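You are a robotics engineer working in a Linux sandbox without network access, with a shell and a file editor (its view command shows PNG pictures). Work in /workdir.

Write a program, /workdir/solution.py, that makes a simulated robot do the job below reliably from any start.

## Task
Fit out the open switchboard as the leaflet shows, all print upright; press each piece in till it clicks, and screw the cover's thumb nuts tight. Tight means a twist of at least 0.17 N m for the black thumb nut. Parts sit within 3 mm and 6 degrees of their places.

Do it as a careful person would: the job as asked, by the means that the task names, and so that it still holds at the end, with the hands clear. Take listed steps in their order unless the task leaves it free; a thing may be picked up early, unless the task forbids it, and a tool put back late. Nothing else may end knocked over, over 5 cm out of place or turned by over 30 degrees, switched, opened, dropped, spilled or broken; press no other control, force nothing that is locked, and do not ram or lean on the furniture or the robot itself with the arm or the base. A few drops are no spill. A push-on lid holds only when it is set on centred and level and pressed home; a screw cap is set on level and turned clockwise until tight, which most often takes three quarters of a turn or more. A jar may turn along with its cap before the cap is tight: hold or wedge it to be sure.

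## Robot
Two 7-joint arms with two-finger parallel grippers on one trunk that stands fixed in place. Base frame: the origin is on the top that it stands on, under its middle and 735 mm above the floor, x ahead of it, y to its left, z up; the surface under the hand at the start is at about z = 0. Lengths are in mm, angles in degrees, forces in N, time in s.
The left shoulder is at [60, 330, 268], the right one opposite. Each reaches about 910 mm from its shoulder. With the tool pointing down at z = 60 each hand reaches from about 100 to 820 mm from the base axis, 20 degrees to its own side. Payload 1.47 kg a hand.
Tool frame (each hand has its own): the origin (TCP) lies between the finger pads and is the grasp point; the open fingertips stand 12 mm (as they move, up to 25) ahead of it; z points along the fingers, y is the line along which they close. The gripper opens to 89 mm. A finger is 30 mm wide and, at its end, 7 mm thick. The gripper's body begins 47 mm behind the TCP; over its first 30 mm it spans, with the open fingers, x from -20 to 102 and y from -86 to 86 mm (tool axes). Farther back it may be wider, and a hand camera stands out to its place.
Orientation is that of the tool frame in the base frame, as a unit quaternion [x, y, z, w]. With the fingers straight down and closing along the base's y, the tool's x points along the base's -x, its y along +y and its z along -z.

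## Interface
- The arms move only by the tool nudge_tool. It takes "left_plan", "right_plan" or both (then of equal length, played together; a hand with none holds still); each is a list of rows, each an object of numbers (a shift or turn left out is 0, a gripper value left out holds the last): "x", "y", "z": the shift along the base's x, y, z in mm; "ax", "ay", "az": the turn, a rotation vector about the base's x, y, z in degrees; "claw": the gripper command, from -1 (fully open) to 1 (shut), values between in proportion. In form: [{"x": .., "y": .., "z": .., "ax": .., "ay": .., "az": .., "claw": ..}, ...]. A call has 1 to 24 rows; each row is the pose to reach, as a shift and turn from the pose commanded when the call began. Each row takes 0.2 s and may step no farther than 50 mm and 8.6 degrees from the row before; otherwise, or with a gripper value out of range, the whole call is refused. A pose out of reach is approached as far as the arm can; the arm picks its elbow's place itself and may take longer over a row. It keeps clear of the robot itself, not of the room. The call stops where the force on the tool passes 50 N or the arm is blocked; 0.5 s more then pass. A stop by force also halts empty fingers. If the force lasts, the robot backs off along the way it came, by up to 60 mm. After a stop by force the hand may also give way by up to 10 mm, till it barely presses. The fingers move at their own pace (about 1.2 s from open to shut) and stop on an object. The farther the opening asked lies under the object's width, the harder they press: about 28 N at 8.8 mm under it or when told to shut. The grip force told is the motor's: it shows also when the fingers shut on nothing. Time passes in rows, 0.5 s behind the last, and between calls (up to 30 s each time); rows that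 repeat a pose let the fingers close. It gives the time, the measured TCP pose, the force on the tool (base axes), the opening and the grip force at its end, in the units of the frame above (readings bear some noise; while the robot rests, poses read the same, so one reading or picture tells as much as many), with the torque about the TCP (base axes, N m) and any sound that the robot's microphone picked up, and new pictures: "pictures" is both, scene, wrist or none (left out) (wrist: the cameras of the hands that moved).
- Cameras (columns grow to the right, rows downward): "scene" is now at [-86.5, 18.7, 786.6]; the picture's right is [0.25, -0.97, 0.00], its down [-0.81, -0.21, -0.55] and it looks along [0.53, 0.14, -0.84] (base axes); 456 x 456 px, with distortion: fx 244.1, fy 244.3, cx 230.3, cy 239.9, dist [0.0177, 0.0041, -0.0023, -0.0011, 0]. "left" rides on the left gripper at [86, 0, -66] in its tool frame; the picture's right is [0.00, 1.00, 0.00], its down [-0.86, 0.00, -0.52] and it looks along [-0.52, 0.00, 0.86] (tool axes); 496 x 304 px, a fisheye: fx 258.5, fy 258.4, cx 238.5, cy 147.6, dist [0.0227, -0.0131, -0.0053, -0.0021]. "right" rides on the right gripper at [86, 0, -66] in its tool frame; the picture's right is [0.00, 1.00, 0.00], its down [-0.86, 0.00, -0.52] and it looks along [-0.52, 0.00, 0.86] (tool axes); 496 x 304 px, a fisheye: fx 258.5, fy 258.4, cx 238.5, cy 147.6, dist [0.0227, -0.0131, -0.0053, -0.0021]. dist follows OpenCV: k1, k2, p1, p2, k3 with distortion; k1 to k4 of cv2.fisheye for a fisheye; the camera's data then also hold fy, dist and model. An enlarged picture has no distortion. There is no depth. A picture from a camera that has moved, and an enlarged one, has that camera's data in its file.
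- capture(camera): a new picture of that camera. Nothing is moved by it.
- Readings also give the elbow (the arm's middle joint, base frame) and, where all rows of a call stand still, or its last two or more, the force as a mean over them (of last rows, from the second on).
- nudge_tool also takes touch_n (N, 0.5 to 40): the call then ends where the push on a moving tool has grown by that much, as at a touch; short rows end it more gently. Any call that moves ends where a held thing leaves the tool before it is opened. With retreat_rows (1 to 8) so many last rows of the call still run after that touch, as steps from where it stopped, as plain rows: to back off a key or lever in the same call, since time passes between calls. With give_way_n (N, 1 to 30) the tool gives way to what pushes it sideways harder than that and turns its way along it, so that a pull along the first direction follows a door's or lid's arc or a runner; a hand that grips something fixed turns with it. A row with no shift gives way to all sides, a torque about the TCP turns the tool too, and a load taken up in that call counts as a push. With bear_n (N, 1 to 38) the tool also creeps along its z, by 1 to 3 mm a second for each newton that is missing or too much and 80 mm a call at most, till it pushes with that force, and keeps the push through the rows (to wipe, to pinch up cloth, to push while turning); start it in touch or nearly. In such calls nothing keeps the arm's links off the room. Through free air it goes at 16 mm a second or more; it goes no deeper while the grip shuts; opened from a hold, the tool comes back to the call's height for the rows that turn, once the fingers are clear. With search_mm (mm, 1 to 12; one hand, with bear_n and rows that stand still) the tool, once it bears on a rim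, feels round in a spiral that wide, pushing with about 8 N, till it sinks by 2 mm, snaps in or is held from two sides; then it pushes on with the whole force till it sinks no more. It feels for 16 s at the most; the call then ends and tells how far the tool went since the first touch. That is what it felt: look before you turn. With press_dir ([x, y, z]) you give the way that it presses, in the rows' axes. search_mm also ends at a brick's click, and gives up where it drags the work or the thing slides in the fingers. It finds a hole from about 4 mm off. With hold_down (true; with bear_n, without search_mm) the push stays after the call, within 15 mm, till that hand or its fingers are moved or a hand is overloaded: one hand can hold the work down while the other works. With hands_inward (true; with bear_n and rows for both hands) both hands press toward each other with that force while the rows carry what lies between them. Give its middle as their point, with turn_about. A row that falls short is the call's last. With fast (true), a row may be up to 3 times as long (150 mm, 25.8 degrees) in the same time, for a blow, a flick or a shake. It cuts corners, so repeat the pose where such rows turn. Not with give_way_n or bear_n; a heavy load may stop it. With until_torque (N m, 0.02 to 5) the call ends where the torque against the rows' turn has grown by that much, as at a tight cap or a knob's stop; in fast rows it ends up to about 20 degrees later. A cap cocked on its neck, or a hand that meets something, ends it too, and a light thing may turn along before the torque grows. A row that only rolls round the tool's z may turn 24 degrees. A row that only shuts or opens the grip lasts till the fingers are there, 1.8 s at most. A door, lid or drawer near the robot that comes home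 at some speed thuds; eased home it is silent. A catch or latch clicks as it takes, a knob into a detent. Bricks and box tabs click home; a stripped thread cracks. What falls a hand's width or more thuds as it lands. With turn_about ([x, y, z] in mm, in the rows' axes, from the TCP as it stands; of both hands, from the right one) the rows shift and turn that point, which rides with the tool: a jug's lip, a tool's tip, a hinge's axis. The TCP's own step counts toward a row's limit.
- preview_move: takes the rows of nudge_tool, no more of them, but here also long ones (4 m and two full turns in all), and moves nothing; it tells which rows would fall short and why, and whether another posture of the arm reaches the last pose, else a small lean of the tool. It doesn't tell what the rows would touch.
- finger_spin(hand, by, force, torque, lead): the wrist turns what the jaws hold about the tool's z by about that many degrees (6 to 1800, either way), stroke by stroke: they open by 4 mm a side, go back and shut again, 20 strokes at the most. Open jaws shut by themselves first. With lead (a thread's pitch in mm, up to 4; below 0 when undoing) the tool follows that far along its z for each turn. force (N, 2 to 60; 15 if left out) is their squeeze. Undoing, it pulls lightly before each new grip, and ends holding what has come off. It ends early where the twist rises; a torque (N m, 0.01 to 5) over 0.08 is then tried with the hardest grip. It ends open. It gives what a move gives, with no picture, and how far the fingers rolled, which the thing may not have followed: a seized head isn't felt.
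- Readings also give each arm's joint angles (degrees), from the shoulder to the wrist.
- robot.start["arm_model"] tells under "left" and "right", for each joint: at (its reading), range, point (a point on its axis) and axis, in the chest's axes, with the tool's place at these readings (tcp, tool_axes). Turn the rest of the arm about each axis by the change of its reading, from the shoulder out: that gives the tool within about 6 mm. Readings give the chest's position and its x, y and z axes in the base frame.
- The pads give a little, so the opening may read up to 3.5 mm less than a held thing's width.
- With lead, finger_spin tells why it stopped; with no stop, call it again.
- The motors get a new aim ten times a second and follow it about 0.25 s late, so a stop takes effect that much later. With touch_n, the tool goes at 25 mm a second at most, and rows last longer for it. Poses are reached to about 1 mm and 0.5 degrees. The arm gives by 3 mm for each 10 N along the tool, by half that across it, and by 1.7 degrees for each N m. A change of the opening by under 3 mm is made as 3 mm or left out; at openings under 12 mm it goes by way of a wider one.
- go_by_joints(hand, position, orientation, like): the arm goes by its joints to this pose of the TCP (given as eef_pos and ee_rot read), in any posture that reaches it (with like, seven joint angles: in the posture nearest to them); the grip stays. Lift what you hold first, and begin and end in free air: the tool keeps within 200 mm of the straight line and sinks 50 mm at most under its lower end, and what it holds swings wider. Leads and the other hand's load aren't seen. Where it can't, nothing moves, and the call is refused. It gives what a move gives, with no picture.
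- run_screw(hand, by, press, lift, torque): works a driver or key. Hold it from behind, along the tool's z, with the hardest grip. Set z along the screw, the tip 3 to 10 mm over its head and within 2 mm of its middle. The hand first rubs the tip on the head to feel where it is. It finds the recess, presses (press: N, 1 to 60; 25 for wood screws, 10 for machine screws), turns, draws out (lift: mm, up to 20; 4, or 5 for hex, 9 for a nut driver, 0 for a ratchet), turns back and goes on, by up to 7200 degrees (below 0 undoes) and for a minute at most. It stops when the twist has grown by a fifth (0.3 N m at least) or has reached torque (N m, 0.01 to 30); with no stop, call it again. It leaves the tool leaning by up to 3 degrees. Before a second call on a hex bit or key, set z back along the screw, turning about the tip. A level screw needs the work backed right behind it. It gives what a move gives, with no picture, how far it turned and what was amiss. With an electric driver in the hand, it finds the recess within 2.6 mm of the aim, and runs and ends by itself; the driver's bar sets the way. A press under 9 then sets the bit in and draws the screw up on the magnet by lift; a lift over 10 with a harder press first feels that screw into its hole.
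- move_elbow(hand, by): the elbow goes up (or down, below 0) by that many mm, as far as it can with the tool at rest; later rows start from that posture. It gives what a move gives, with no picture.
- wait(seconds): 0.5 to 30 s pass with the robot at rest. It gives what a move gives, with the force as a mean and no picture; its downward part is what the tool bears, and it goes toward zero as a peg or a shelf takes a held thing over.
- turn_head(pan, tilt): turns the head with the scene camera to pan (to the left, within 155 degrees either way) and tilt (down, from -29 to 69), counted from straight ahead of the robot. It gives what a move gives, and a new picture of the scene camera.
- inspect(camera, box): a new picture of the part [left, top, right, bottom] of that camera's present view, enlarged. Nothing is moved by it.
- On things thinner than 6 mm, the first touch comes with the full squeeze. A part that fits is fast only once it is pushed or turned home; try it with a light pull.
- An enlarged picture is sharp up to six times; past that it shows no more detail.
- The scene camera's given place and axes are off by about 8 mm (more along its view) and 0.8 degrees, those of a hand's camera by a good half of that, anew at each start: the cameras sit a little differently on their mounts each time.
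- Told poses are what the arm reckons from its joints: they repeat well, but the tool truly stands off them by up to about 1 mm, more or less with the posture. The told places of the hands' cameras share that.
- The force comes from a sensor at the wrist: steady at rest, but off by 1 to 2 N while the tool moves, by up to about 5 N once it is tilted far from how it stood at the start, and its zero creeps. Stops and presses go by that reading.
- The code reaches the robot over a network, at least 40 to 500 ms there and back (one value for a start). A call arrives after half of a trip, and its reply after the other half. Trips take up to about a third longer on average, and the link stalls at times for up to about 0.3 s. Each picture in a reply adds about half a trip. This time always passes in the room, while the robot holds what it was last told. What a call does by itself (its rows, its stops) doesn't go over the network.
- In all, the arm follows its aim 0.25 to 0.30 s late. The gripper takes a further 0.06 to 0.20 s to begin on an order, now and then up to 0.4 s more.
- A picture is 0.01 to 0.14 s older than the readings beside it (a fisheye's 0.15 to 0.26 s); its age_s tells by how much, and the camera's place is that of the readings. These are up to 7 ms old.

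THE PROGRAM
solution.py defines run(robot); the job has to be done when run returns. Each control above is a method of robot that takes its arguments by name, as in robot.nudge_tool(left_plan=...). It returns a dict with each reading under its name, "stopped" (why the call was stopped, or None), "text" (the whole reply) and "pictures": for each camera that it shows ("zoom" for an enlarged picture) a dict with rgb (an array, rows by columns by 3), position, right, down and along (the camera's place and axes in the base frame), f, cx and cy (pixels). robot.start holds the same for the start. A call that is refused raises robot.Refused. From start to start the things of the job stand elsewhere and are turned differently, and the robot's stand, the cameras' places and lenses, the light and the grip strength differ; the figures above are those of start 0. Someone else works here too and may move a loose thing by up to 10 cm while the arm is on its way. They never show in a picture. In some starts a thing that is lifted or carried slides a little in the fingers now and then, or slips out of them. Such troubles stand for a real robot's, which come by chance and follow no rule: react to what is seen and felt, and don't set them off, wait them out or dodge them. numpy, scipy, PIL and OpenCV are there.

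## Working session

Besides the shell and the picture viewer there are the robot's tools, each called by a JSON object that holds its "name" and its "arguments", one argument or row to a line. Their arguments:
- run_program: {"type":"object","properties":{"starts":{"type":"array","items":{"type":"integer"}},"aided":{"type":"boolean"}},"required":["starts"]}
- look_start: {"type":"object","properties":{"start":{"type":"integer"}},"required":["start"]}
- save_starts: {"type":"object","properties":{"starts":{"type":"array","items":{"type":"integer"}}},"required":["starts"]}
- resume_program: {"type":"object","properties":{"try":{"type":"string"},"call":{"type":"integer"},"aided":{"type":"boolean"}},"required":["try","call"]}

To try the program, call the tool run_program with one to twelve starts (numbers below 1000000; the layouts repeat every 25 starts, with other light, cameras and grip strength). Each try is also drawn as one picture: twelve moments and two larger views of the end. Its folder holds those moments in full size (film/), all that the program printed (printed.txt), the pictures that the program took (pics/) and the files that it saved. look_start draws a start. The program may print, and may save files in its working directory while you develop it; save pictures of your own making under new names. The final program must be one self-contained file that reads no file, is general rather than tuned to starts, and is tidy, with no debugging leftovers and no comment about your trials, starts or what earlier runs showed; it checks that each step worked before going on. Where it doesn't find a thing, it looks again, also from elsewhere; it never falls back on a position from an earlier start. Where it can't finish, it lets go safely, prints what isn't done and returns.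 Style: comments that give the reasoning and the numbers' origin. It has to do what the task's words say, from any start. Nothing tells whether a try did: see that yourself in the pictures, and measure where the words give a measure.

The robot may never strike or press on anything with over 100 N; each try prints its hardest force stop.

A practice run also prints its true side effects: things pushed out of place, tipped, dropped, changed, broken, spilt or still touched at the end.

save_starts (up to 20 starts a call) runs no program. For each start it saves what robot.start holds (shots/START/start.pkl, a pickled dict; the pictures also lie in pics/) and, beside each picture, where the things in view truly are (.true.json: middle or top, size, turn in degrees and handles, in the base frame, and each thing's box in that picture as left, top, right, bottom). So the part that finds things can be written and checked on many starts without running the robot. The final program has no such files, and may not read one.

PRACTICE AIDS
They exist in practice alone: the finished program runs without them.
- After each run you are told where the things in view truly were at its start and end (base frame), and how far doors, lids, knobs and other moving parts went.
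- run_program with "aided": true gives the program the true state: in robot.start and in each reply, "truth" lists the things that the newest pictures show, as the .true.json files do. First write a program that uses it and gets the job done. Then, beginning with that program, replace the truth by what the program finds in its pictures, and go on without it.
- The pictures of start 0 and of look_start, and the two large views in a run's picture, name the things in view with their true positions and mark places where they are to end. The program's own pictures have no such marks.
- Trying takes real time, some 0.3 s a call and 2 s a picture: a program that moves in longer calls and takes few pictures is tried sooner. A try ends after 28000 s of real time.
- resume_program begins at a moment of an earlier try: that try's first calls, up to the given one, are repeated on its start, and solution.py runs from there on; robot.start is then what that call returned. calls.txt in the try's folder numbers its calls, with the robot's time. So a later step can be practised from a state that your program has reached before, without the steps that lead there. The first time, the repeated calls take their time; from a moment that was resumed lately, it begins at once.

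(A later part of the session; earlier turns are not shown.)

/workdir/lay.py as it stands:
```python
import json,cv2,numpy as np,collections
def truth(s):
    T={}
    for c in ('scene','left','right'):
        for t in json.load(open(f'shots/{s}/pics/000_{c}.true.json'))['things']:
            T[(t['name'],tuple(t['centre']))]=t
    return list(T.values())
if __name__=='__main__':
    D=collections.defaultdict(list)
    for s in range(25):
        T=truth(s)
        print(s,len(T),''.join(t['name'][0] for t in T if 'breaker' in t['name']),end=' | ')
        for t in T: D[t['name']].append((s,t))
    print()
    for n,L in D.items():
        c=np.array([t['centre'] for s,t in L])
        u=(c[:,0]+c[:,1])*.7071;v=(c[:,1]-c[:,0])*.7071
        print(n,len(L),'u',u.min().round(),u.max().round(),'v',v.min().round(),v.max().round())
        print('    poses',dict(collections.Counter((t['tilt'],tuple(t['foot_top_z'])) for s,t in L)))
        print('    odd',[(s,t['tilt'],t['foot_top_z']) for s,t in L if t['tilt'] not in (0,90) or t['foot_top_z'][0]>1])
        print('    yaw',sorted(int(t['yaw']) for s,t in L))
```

```bash
cd /workdir && cat src/4_finding.py src/5_arms.py
```

```text
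# ---------------------------------------------------------------------------------------------
# Finding the switchboard, and the cameras' errors with it.
# ---------------------------------------------------------------------------------------------
BENCH_MIDDLE, BENCH_RADIUS = (480, 300), 540  # all of the bench that the arms can reach


def box_by_rail(view):
    """The box's two possible poses if this view shows its khaki rail (254 x 35) whole."""
    khaki = cv2.morphologyEx(view.colours[..., KHAKI], cv2.MORPH_OPEN, np.ones((5, 5))) > 128
    for outline in cv2.findContours(khaki.astype(np.uint8), cv2.RETR_EXTERNAL, cv2.CHAIN_APPROX_NONE)[0]:
        eye, rays = view.pose[:3, 3], view.rays(outline[:, 0])
        spots = eye + rays * (RAIL_TOP - eye[2]) / rays[:, 2:]
        middle, sides, yaw = cv2.minAreaRect(spots[:, :2].astype(np.float32))
        if abs(max(sides) - 254) < 20 and abs(min(sides) - 35) < 8:
            return [frame([*middle, 0], Z * (yaw + 90 * (sides[0] < sides[1]) + turn)) for turn in (0, 180)]
    return []


def calibrate(views):
    """Gives the box's pose, or None, and corrects the places of the cameras that saw it.  The
    box stands flat and its size is known, so views from all round leave one way for a camera to
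    sit.  The first round uses only views that show the whole rail, the later ones all."""
    box, spots = None, BOX.edges[0][::25]
    for reaches in ((7, 5, 4, 3, 2, 1.5), (5, 3, 2, 1.5), (2.5, 1.5)):
        sightings = []
        for view in views:
            starts = [box] if view.camera.calibrated and box is not None else box_by_rail(view)
            fits = [fit([view], BOX, start, loose=(8, 8, 8, .7, .7, 2), reaches=reaches) for start in starts]
            pose, share = max(fits, key=lambda f: f[1], default=(np.eye(4), 0))
            inside = view.sees(put(pose, spots), [])
            if share > .5 and inside.mean() > .4:
                sightings.append((view, pose, spots[inside], view.project(put(pose, spots[inside]))[0]))
        if len(sightings) < 2:
            return None
        cameras = list({view.camera for view, *_ in sightings})

        def misses(x):
            for camera, error in zip(cameras, x[3:].reshape(-1, 6)):
                camera.error, camera.calibrated = frame(error[:3], error[3:]), True
            pose = frame([*x[:2], 0], Z * x[2])
            return np.concatenate(
                [(view.project(put(pose, local))[0] - pixels).ravel() for view, _, local, pixels in sightings]
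                + [x[3:] / np.tile([5, 5, 5, .5, .5, .5], len(cameras))])  # the errors' stated size

        box = sightings[0][1]
        guess = np.r_[box[:2, 3], turn_between(np.eye(4), box)[2], np.zeros(6 * len(cameras))]
        best = least_squares(misses, guess, loss="soft_l1").x
        spread = np.median(abs(misses(best)))
        box = frame([*best[:2], 0], Z * best[2])
    return box if spread < 1.5 else None  # pixels


# ---------------------------------------------------------------------------------------------
# Finding the loose pieces.
# ---------------------------------------------------------------------------------------------
ON_TOP = 5, 5, .01, .01, .01, 5  # how loose the pose of a thing is that stands flat
# Kinds with the same body, which only a lever's colour tells apart.
LOOKALIKES = ({"main switch", "leakage switch"}, {"green breaker", "blue breaker", "yellow breaker"})


class Piece:
    def __init__(self, kind, pose, lead=0.):
        self.kind, self.solid, self.pose = kind, SHAPES[kind], pose
        self.lead = lead  # by how much this kind and way round fit better than any other

    @property
    def centre(self):
        return put(self.pose, self.solid.centre)

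    @property
    def body(self):
        return self.solid, self.pose


def resting(kind, rare):
    """Poses in which the piece can rest on the top; the rare ones follow a fall."""
    thin_in_y = kind.endswith(("bar", "plate"))
    if kind in ("cover", "nut"):
        ups = [Z] + [X] * (rare and kind == "nut")
    elif kind.endswith(("switch", "breaker", "base")):
        ups = [Z, X, -X] + [Y, -Y] * rare + [-Z] * (rare and kind == "surge base")
    else:
        ups = [Z, Y if thin_in_y else X] + [X if thin_in_y else Y] * rare
    for up in ups:
        pose = frame(turn=X * 180 if up[2] < 0 else np.cross(up, Z) * 90)
        yield frame(-Z * put(pose, SHAPES[kind].skin)[:, 2].min()) @ pose


def twins(kind, pose):
    """The kinds and poses that fill nearly the same room as this one, and differ from it."""
    yield kind, pose
    if kind.endswith(("switch", "breaker", "base", "cover")):
        half_turn = frame(turn=Z * 180)
    elif kind != "entry plate":  # that one is the same either way up
        middle = Z * 8.1 if kind.endswith("bar") else SHAPES[kind].centre  # of the coloured body
        half_turn = turned(np.eye(4), middle, Y * 180)
    else:
        return
    yield kind, pose @ half_turn
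    for other in next((sorted(group - {kind}) for group in LOOKALIKES if kind in group), []):
        yield other, pose
        yield other, pose @ half_turn


def settle(views, solid, pose, others):
    """A fit that keeps the piece's tilt, unless a free one is clearly better: it may lean."""
    flat = fit(views, solid, pose, others, ON_TOP, reaches=(4, 2.5, 1.5))
    if not .3 < flat[1] < .7:
        return flat
    free = fit(views, solid, flat[0], others, (4, 4, 3, 6, 6, 4), reaches=(5, 4, 2.5, 1.5))
    return free if free[1] > flat[1] + .08 else flat


def identify(views, kind, pose, others):
    """The piece among the twins whose colours and edges fit best, and its share of edges."""
    options = []
    for other, twin in twins(kind, pose):
        twin, edges = fit(views, SHAPES[other], twin, others, ON_TOP, reaches=(2.5, 1.5))
        due, met = colour_votes(views, SHAPES[other], twin, others)
        marks = (met - due / 2)[DARK:KHAKI].sum() * (due.argmax() == WHITE)
        options.append((edges + marks / 1000, other, twin, edges))  # 10 mm2 weigh as much as 1 %
    options.sort(key=lambda option: -option[0])
    merit, kind, pose, edges = options[0]
    return Piece(kind, pose, merit - options[1][0] if options[1:] else 1), edges


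def colour_share(views, solid, pose, others):
    """How much of what should be in sight has its colour; little in sight counts against it."""
    due, met = (votes[:METAL].sum() for votes in colour_votes(views, solid, pose, others))
    return met / (due + 50)


LOG = []
def gap(a, pose_a, b, pose_b):
    """The least that two solids can be apart, by the balls around them."""
    return norm(put(pose_a, a.centre) - put(pose_b, b.centre)) - a.radius - b.radius


def overlap(a, pose_a, b, pose_b):
    """Whether two solids reach into one another by more than a fit may be off."""
    if gap(a, pose_a, b, pose_b) > 0:
        return False
    for first, second, between in ((a, b, inv(pose_a) @ pose_b), (b, a, inv(pose_b) @ pose_a)):
        under_skin = second.faces[0][::5] - 1.5 * second.faces[1][::5]
        if (first.distance(put(between, under_skin)) < 0).mean() > .1:
            return True
    return False


def find(views, wanted, known, middle=BENCH_MIDDLE, radius=BENCH_RADIUS, rare=False):
    """Looks for the wanted kinds (one entry a piece) among the known (solid, pose) things and
    gives the pieces that it finds.  The clearest are taken first, as they explain away false
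    matches and tell what they hide of the others."""
    slices, wanted, found = Slices(views, middle, radius), list(wanted), []
    tops = slices.tops(known)
    # Whatever covers a disc of 90 mm is no small piece: the floor, a leaflet, a tray.
    large = slices.grown(~slices.grown(slices.bare | slices.grown(tops > 0, 30), 45), 45)
    large |= slices.grown(large & (slices.cut(0, RUST) > .9), 22)  # the tray's wall is much like the plate
    levels = (0, (tops < 3.5) & ~large), (4, (tops > 2) & (tops < 12))  # the top, the box's floor
    rough = [(score, kind, pose) for kind in dict.fromkeys(wanted) for rest in resting(kind, rare)
             for height, within in levels[:1 if SHAPES[kind].paint[0] == WHITE else 2]
             for score, pose in slices.search(SHAPES[kind], frame(Z * height) @ rest, within)]
    rough.sort(key=lambda hit: -hit[0])
    for least_edges in (.65, .55, .45):
        doubtful = []
        for score, kind, pose in rough:
            solid = SHAPES[kind]
            near = [thing for thing in known + [piece.body for piece in found] if gap(solid, pose, *thing) < 60]
            if kind not in wanted or any(overlap(solid, pose, *thing) for thing in near) \
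                    or colour_share(views, solid, pose, near) < .5:
                continue
            pose, edges = settle(views, solid, pose, near)
            LOG.append((kind, least_edges, score, edges, 0, put(pose, solid.centre)))
            if edges < .3:
                continue
            piece, edges = identify(views, kind, pose, near)
            piece.dbg = least_edges, round(float(score), 2), round(float(edges), 2), round(float(piece.lead), 2)
            if edges > least_edges and piece.kind in wanted and colour_share(views, *piece.body, near) > .55:
                wanted.remove(piece.kind)
                found.append(piece)
            else:
                doubtful.append((edges, piece.kind, piece.pose))
        rough = sorted(doubtful, key=lambda hit: -hit[0])
    return found
# ---------------------------------------------------------------------------------------------
# The arms.
# ---------------------------------------------------------------------------------------------
WIDEST = 89  # the gripper's opening
CAMERA_AT, CAMERA_LEAN = np.array([86, 0, -66]), 31  # in the tool frame, looking back across it


class Trouble(Exception):
    """A step didn't work.  The hands are cleared and it is tried afresh."""


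def pointing_down(at, yaw):
    """The tool pose with the fingers down and the camera looking towards this yaw."""
    return frame(at, Z * yaw) @ frame(turn=Y * 180)


def backed(pose, by):
    return pose @ frame(-Z * by)


def viewpoint(eye, target, yaw):
    """The tool pose that puts its camera at eye, with target 8 degrees above the picture's
    middle, since the fingers hide the lower part."""
    sight = unit(np.subtract(target, eye))
    lean = unit(np.cross(-Z, sight)) * np.degrees(np.arccos(-sight[2]))
    return frame(eye, lean) @ pointing_down((0, 0, 0), yaw) @ frame(turn=Y * (CAMERA_LEAN - 8)) @ frame(-CAMERA_AT)


class Arm:
    def __init__(self, rig, side):
        self.rig, self.side, self.camera = rig, side, Camera()
        self.piece = self.hold = None  # what it carries, and how
        start = rig.robot.start
        model, chest = start["arm_model"][side], from_axes(start["chest position"], *start["chest axes"])
        self.points, self.axes = put(chest, model["point"]), unit(model["axis"] @ chest[:3, :3].T)
        self.at, self.tool = np.array(model["at"]), chest @ from_axes(model["tcp"], *model["tool_axes"])
        self.lens = start["pictures"][side]

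    def reading(self, name):
        return np.array(self.rig.last[f"{self.side}_{name}"], float)

    @property
    def pose(self):
        return frame(self.reading("eef_pos"), Rotation.from_quat(self.reading("ee_rot")).as_rotvec(degrees=True))

    @property
    def body(self):
        return gripper(round(float(self.reading("opening")))), self.pose

    def chain(self, angles):
        """The tool's pose at these joint angles, and a point on each joint's axis and that axis."""
        turns = Rotation.from_rotvec(self.axes * (angles - self.at)[:, None], degrees=True).as_matrix()
        pose, link, points, axes = np.eye(4), np.eye(4), [], []
        for point, axis, turn in zip(self.points, self.axes, turns):
            points.append(put(pose, point))
            axes.append(pose[:3, :3] @ axis)
            link[:3, :3], link[:3, 3] = turn, point - turn @ point
            pose = pose @ link
        return pose @ self.tool, np.array(points), np.array(axes)

    def posture(self, goal):
        """Joint angles for this pose with the elbow straight above the arm's line, or None.
        Left to itself the elbow wanders, till the shoulder's housing meets a leaflet."""
        x, y, _ = put(goal, -Z * 247) - self.points[0]  # 247 is from the wrist to the TCP
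        angles = np.array([np.degrees(np.arctan2(y, x)) * self.axes[0, 2], 0, 0, 100, 0, 80, 0.])
        weights = np.repeat([1 / 400, 1], 3)
        for _ in range(25):
            pose, points, axes = self.chain(angles)
            turn = turn_between(pose, goal)
            if abs(turn @ pose[:3, 2]) > 30:
                angles[6] += turn @ axes[6]
                continue
            miss = np.r_[goal[:3, 3] - pose[:3, 3], np.radians(turn)] * weights
            if norm(miss) < 1e-3:
                break
            moves = (np.c_[np.cross(axes, pose[:3, 3] - points), axes] * weights).T * [1, 1, 0, 1, 1, 1, 1]
            step = np.degrees(moves.T @ np.linalg.solve(moves @ moves.T + 1e-3 * np.eye(6), miss))
            angles += step * min(1, 30 / abs(step).max())
        else:
            return None
        angles = (angles + 180) % 360 - 180
        # The first two limits keep the shoulder off the leaflets behind the bench; the others
        # stay clear of the joints' ends and of a stretched elbow or wrist.
        low, high = np.array([[-70, -55, -1, 33, -120, 12, -170], [125, 110, 1, 168, 120, 165, 170]])
        return angles if ((angles > low) & (angles < high)).all() else None

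    def reaches(self, *goals):
        return all(self.posture(goal) is not None for goal in goals)

    def balls(self, angles):
        """The arm as balls of about 55 mm radius: its links, and the shoulder's housing with
        the side of the upper arm that it carries."""
        pose, points, axes = self.chain(angles)
        housing = points[1] - 72 * axes[1]
        corners = [points[0] * [1, 1, 0], points[1], housing, (housing + points[2] - 72 * axes[1]) / 2,
                   points[3], points[5], points[6], put(pose, -Z * 100)]
        return np.vstack([np.linspace(a, b, 6) for a, b in zip(corners, corners[1:])])

    def travel(self, goal):
        """A long way, by the joints.  Between two poses above the pieces it never dips."""
        angles = self.posture(goal)
        if angles is None:
            raise Trouble(f"the {self.side} hand can't reach {goal[:3, 3].round()}")
        try:
            self.rig.call("go_by_joints", hand=self.side, position=goal[:3, 3].tolist(), like=angles.tolist(),
                          orientation=Rotation.from_matrix(goal[:3, :3]).as_quat().tolist())
        except self.rig.robot.Refused as refusal:
            # A wide swing strays too far from the straight line; two halves don't.
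            if abs(angles - self.reading("joint angles")).max() < 25:
                raise Trouble(str(refusal)) from None
            self.travel(self.chain((angles + self.reading("joint angles")) / 2 * [1, 1, 0, 1, 1, 1, 1])[0])
            self.travel(goal)
        self.check_arrival(goal)

    def glide(self, *goals, pace=40, opening=None, **options):
        """Straight lines through the goals, with rows of at most pace mm; gives the reply."""
        here = start = self.pose
        rows = []
        for goal in goals:
            ends = [np.r_[pose[:3, 3] - start[:3, 3], turn_between(start, pose)] for pose in (here, goal)]
            step = ends[1] - ends[0]
            count = int(max(norm(step[:3]) / pace, norm(step[3:]) / 8)) + 1
            rows += [dict(zip(("x", "y", "z", "ax", "ay", "az"), row.tolist()))
                     for row in np.linspace(*ends, count + 1)[1:]]
            here = goal
        if opening is not None:
            rows[0]["claw"] = claw(opening)
        return self.rig.call("nudge_tool", **{f"{self.side}_plan": rows}, **options)

    def move(self, *goals, **options):
        """A glide through free air."""
        self.glide(*goals, **options)
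        self.check_arrival(goals[-1])

    def check_arrival(self, goal):
        self.check_grip()
        if norm(self.pose[:3, 3] - goal[:3, 3]) > 5:
            raise Trouble(f"the {self.side} hand stopped short: {self.rig.last['stopped']}")

    def check_grip(self):
        """The pads give, so a held thing reads up to 3.5 mm under its width."""
        if self.piece and self.reading("opening") < max(self.hold.width - 5, 1):
            piece, self.piece = self.piece, None
            piece.pose = self.pose @ inv(self.hold.pose)
            self.rig.dropped.append(piece)
            raise Trouble(f"the {piece.kind} has left the fingers")

    def stand(self, rows=1, opening=None, **options):
        """Rows that stay in place, to work the fingers or to press."""
        row = {"z": 0.} if opening is None else {"claw": claw(opening)}
        return self.rig.call("nudge_tool", **{f"{self.side}_plan": [row] * rows}, **options)

    def look(self, target=None, half=110):
        """An enlarged view round the target.  The lens is near enough to an ideal fisheye
        (a pixel for each 1/f radian) to aim with."""
        middle = np.array([238, 110.])
        if target is not None:
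            x, y, z = put(inv(self.pose @ frame(CAMERA_AT, -Y * CAMERA_LEAN)), target)
            middle = [self.lens["cx"], self.lens["cy"]] \
                + self.lens["f"] * np.arctan2(np.hypot(x, y), z) * unit(np.array([y, -x]))
        left, top = np.clip(middle - half, 0, np.array(self.lens["rgb"].shape[1::-1]) - 2 * half).astype(int).tolist()
        reply = self.rig.robot.inspect(camera=self.side, box=[left, top, left + 2 * half, top + 2 * half])
        return View(reply["pictures"]["zoom"], self.camera, [arm.body for arm in self.rig.arms])


def claw(opening):
    return float(np.clip(1 - 2 * opening / WIDEST, -1, 1))


def arms_apart(first, second):
    """The room between two sets of an arm's balls."""
    return norm(first[:, None] - second, axis=2).min() - 110


class Rig:
    """The robot with its last readings."""

    def __init__(self, robot):
        self.robot, self.last, self.dropped = robot, robot.start, []
        self.arms = self.left, self.right = Arm(self, "left"), Arm(self, "right")

    def call(self, name, **arguments):
        self.last = getattr(self.robot, name)(**arguments)
        return self.last
```

```bash
cd /workdir && cat src/6_holds.py && cat tv.py t6.py
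```

```text
# ---------------------------------------------------------------------------------------------
# Ways to hold a piece.
# ---------------------------------------------------------------------------------------------
Hold = collections.namedtuple("Hold", "pose width merit")  # the tool's pose in the piece's frame

# The holds to fit a piece with, all from above and closing along y: width, height of the
# fingertips and places of the pads' middle.  The tips stay just above whatever is beside the
# piece in its seat.  The 30 mm pads are wider than a slot, so on narrow pieces they stand out
# on the side where the rail is still empty.
FITTING = {
    "bar": (11, 7.5, [(0, 0), (-10, 0), (10, 0)]),
    "plate": (4, 25.5, [(0, 0), (-10, 0), (10, 0)]),
    "switch": (44.8, 45.5, [(1, 0)]),
    "base": (45, 45.2, [(1, 0)]),
    "cartridge": (38.8, 36, [(8, 0)]),
    "breaker": (44.8, 45.5, [(8.5, 0)]),
    "cover": (7, 5, [(-62, -60), (62, 60)]),
    "nut": (25, 3.5, [(0, 0)]),
    "blank": (44.8, 11.5, [(8.5, 0)]),
}


def symmetries(kind):
    """The turns that leave a piece as it was."""
    if kind == "nut":
        return [frame(turn=Z * yaw) for yaw in range(0, 180, 30)]
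    if kind.endswith(("switch", "breaker", "base", "cover")):
        return [np.eye(4)]
    axes = [0 * Z, Z] + [X, Y] * (kind == "entry plate")
    return [turned(np.eye(4), SHAPES[kind].centre, axis * 180) for axis in axes]


def fitting_holds(kind):
    width, tip, places = FITTING[kind.split()[-1]]
    return [Hold(pointing_down((x, y, tip + fingertip(width)), yaw), width, -abs(x) / 50)
            for x, y in places for yaw in (0, 180)]


def upmost(pose):
    """The piece's own axis that points most nearly up."""
    axis = abs(pose[2, :3]).argmax()
    return tuple(AXES[axis] * np.sign(pose[2, axis]))


@functools.cache
def carrying_holds(kind, up):
    """Holds on a piece that rests with this axis up, the best first: the pads on two opposite
    faces, near the middle, and never on a lever.  Leaning ones add reach."""
    solid, up = SHAPES[kind], np.array(up)
    local, normals, paint, area = solid.faces
    floor, height = (solid.skin @ up).min(), np.ptp(solid.skin @ up)
    tips = sorted({max(2., round(height - depth)) for depth in (14, 28, 50)})
    yaws = range(0, 360, 45 if kind == "nut" else 90)
    holds = []
    for yaw, lean, offset, tip in itertools.product(yaws, (0, -22, 22, -42, 42), range(-24, 25, 8), tips):
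        closing = put(frame(turn=up * yaw), np.roll(up, 1))
        side = np.cross(closing, -up)
        corner = 15 * abs(np.sin(np.radians(lean)))  # a leaning pad's corner is lower than its middle
        at = solid.centre + offset * side + (floor + tip + corner - solid.centre @ up) * up
        pose = from_axes(at, side, closing, -up) @ frame(turn=Y * lean)
        x, y, z = put(inv(pose), local).T
        between = (abs(x) < 15) & (z < 0) & (z > -39)
        if not between.any():
            continue
        low, high = y[between].min(), y[between].max()
        pads = [between & (abs(y - end) < .6) & (abs(normals @ closing) > .9) for end in (low, high)]
        grip = min(area[pad].sum() for pad in pads)
        if grip < 45 or high - low > WIDEST - 8 or (paint[pads[0] | pads[1]][:, None] != solid.paint[0]).mean() > .3:
            continue
        first, second = (np.average(local[pad], 0, area[pad]) for pad in pads)
        width = round(high - low, 1)
        pose = backed(pose @ frame(Y * (low + high) / 2), fingertip(width))
        if norm(np.cross(second - first, closing)) < 4 and clearance(pose, width + 3, solid.skin) > 1:
            askew = abs(((first + second) / 2 - solid.centre) @ side)
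            holds.append(Hold(pose, width, min(grip / 300, 1) - askew / 25 - abs(offset) / 100 - abs(lean) / 60))
    return sorted(holds, key=lambda hold: -hold.merit)


def clearance(tool, opening, points):
    """How near the hand comes to the points on its way in along z; 20 at the most."""
    hand, points = gripper(round(min(opening, WIDEST)), 100), put(inv(tool), points)
    points = points[((points > hand.low - 20) & (points < hand.high + 20)).all(1)]
    return hand.distance(points).min(initial=20)
"""offline helpers"""
import pickle,glob,time,sys,cv2,numpy as np,mont
from sol import *
np.set_printoptions(precision=2,suppress=True,linewidth=200)
def load(d):
    cams={'left':Camera(),'right':Camera()};V=[]
    for f in sorted(glob.glob(d+'/[lr]?.pkl')):
        r=pickle.load(open(f,'rb'));p,R=r['tool'];v=View(r['pictures']['zoom'],cams[r['hand']],[(gripper(89),from_axes(p,*R.T))]);v.name=f[-6:-4];V.append(v)
    for c in cams.values(): c.balance([v for v in V if v.camera is c])
    return V,cams
PAL=np.array([(150,110,70),(255,255,255),(0,0,0),(255,130,0),(255,0,0),(255,255,0),(0,200,0),(0,80,255),(170,190,120),(120,0,60),(255,0,255)],np.uint8)
def classes(v): return PAL[v.colours[...,:METAL].argmax(2)][:,:,::-1].copy()
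def draw(v,things,k=2,col=(255,0,255)):
    im=cv2.resize(v.rgb[:,:,::-1],None,fx=k,fy=k,interpolation=cv2.INTER_CUBIC)
    for s,T in things:
        P=put(T,s.edges[0]);P=P[v.sees(P,list(things))]
        for q in v.project(P)[0]: cv2.circle(im,(int((q[0]+.5)*k*16-8),int((q[1]+.5)*k*16-8)),12,col,-1,cv2.LINE_AA,4)
    return im
from lay import truth
NAMES={'grey front cover':'cover','cable entry plate':'entry plate','red main switch':'main switch','black leakage switch':'leakage switch','surge protector base':'surge base','orange surge cartridge':'cartridge','green circuit breaker':'green breaker','blue circuit breaker':'blue breaker','yellow circuit breaker':'yellow breaker','blue neutral bar':'blue bar','green earth bar':'green bar','black thumb nut':'nut'}
WANT=['blue bar','green bar','entry plate','main switch','leakage switch','surge base']+['cartridge']*2+['green breaker','blue breaker','yellow breaker']*2+['cover']+['nut','blank']*2
def loadcal(d):
    V,c=load(d);b,e=pickle.load(open('cal.pkl','rb'))[d]
    for h in c:c[h].error=e[h]
    return V,c,b
def isTrue(s,kind,pose):
    c=put(pose,SHAPES[kind].centre)
    return any(NAMES[t['name']]==kind and norm(c-t['centre'])<5 for t in truth(s%25))
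from tv import *
for s in map(int,sys.argv[2:]):
    d=f'runs/012_start{s}' if s<12 else 'runs/011_start19'
    V,c,b=loadcal(d);t=time.time()
    F=find(V,["cover"],[(BOX,b)]);F+=find(V,[k for k in WANT if k!="cover"],[(BOX,b)]+[p.body for p in F]);left=list(WANT)
    for p in F:left.remove(p.kind)
    print(s,round(time.time()-t,1),'missing',left,'nottrue',[(p.kind,p.centre.round().tolist()) for p in F if p.kind!='blank' and not isTrue(s,p.kind,p.pose)])
    if sys.argv[1]=='v':
        for p in F:print('   ',p.kind,p.centre.round(),p.pose[2,:3].round(),p.dbg)
    pickle.dump([(p.kind,p.pose) for p in F],open(f'v/found{s}.pkl','wb'))
```

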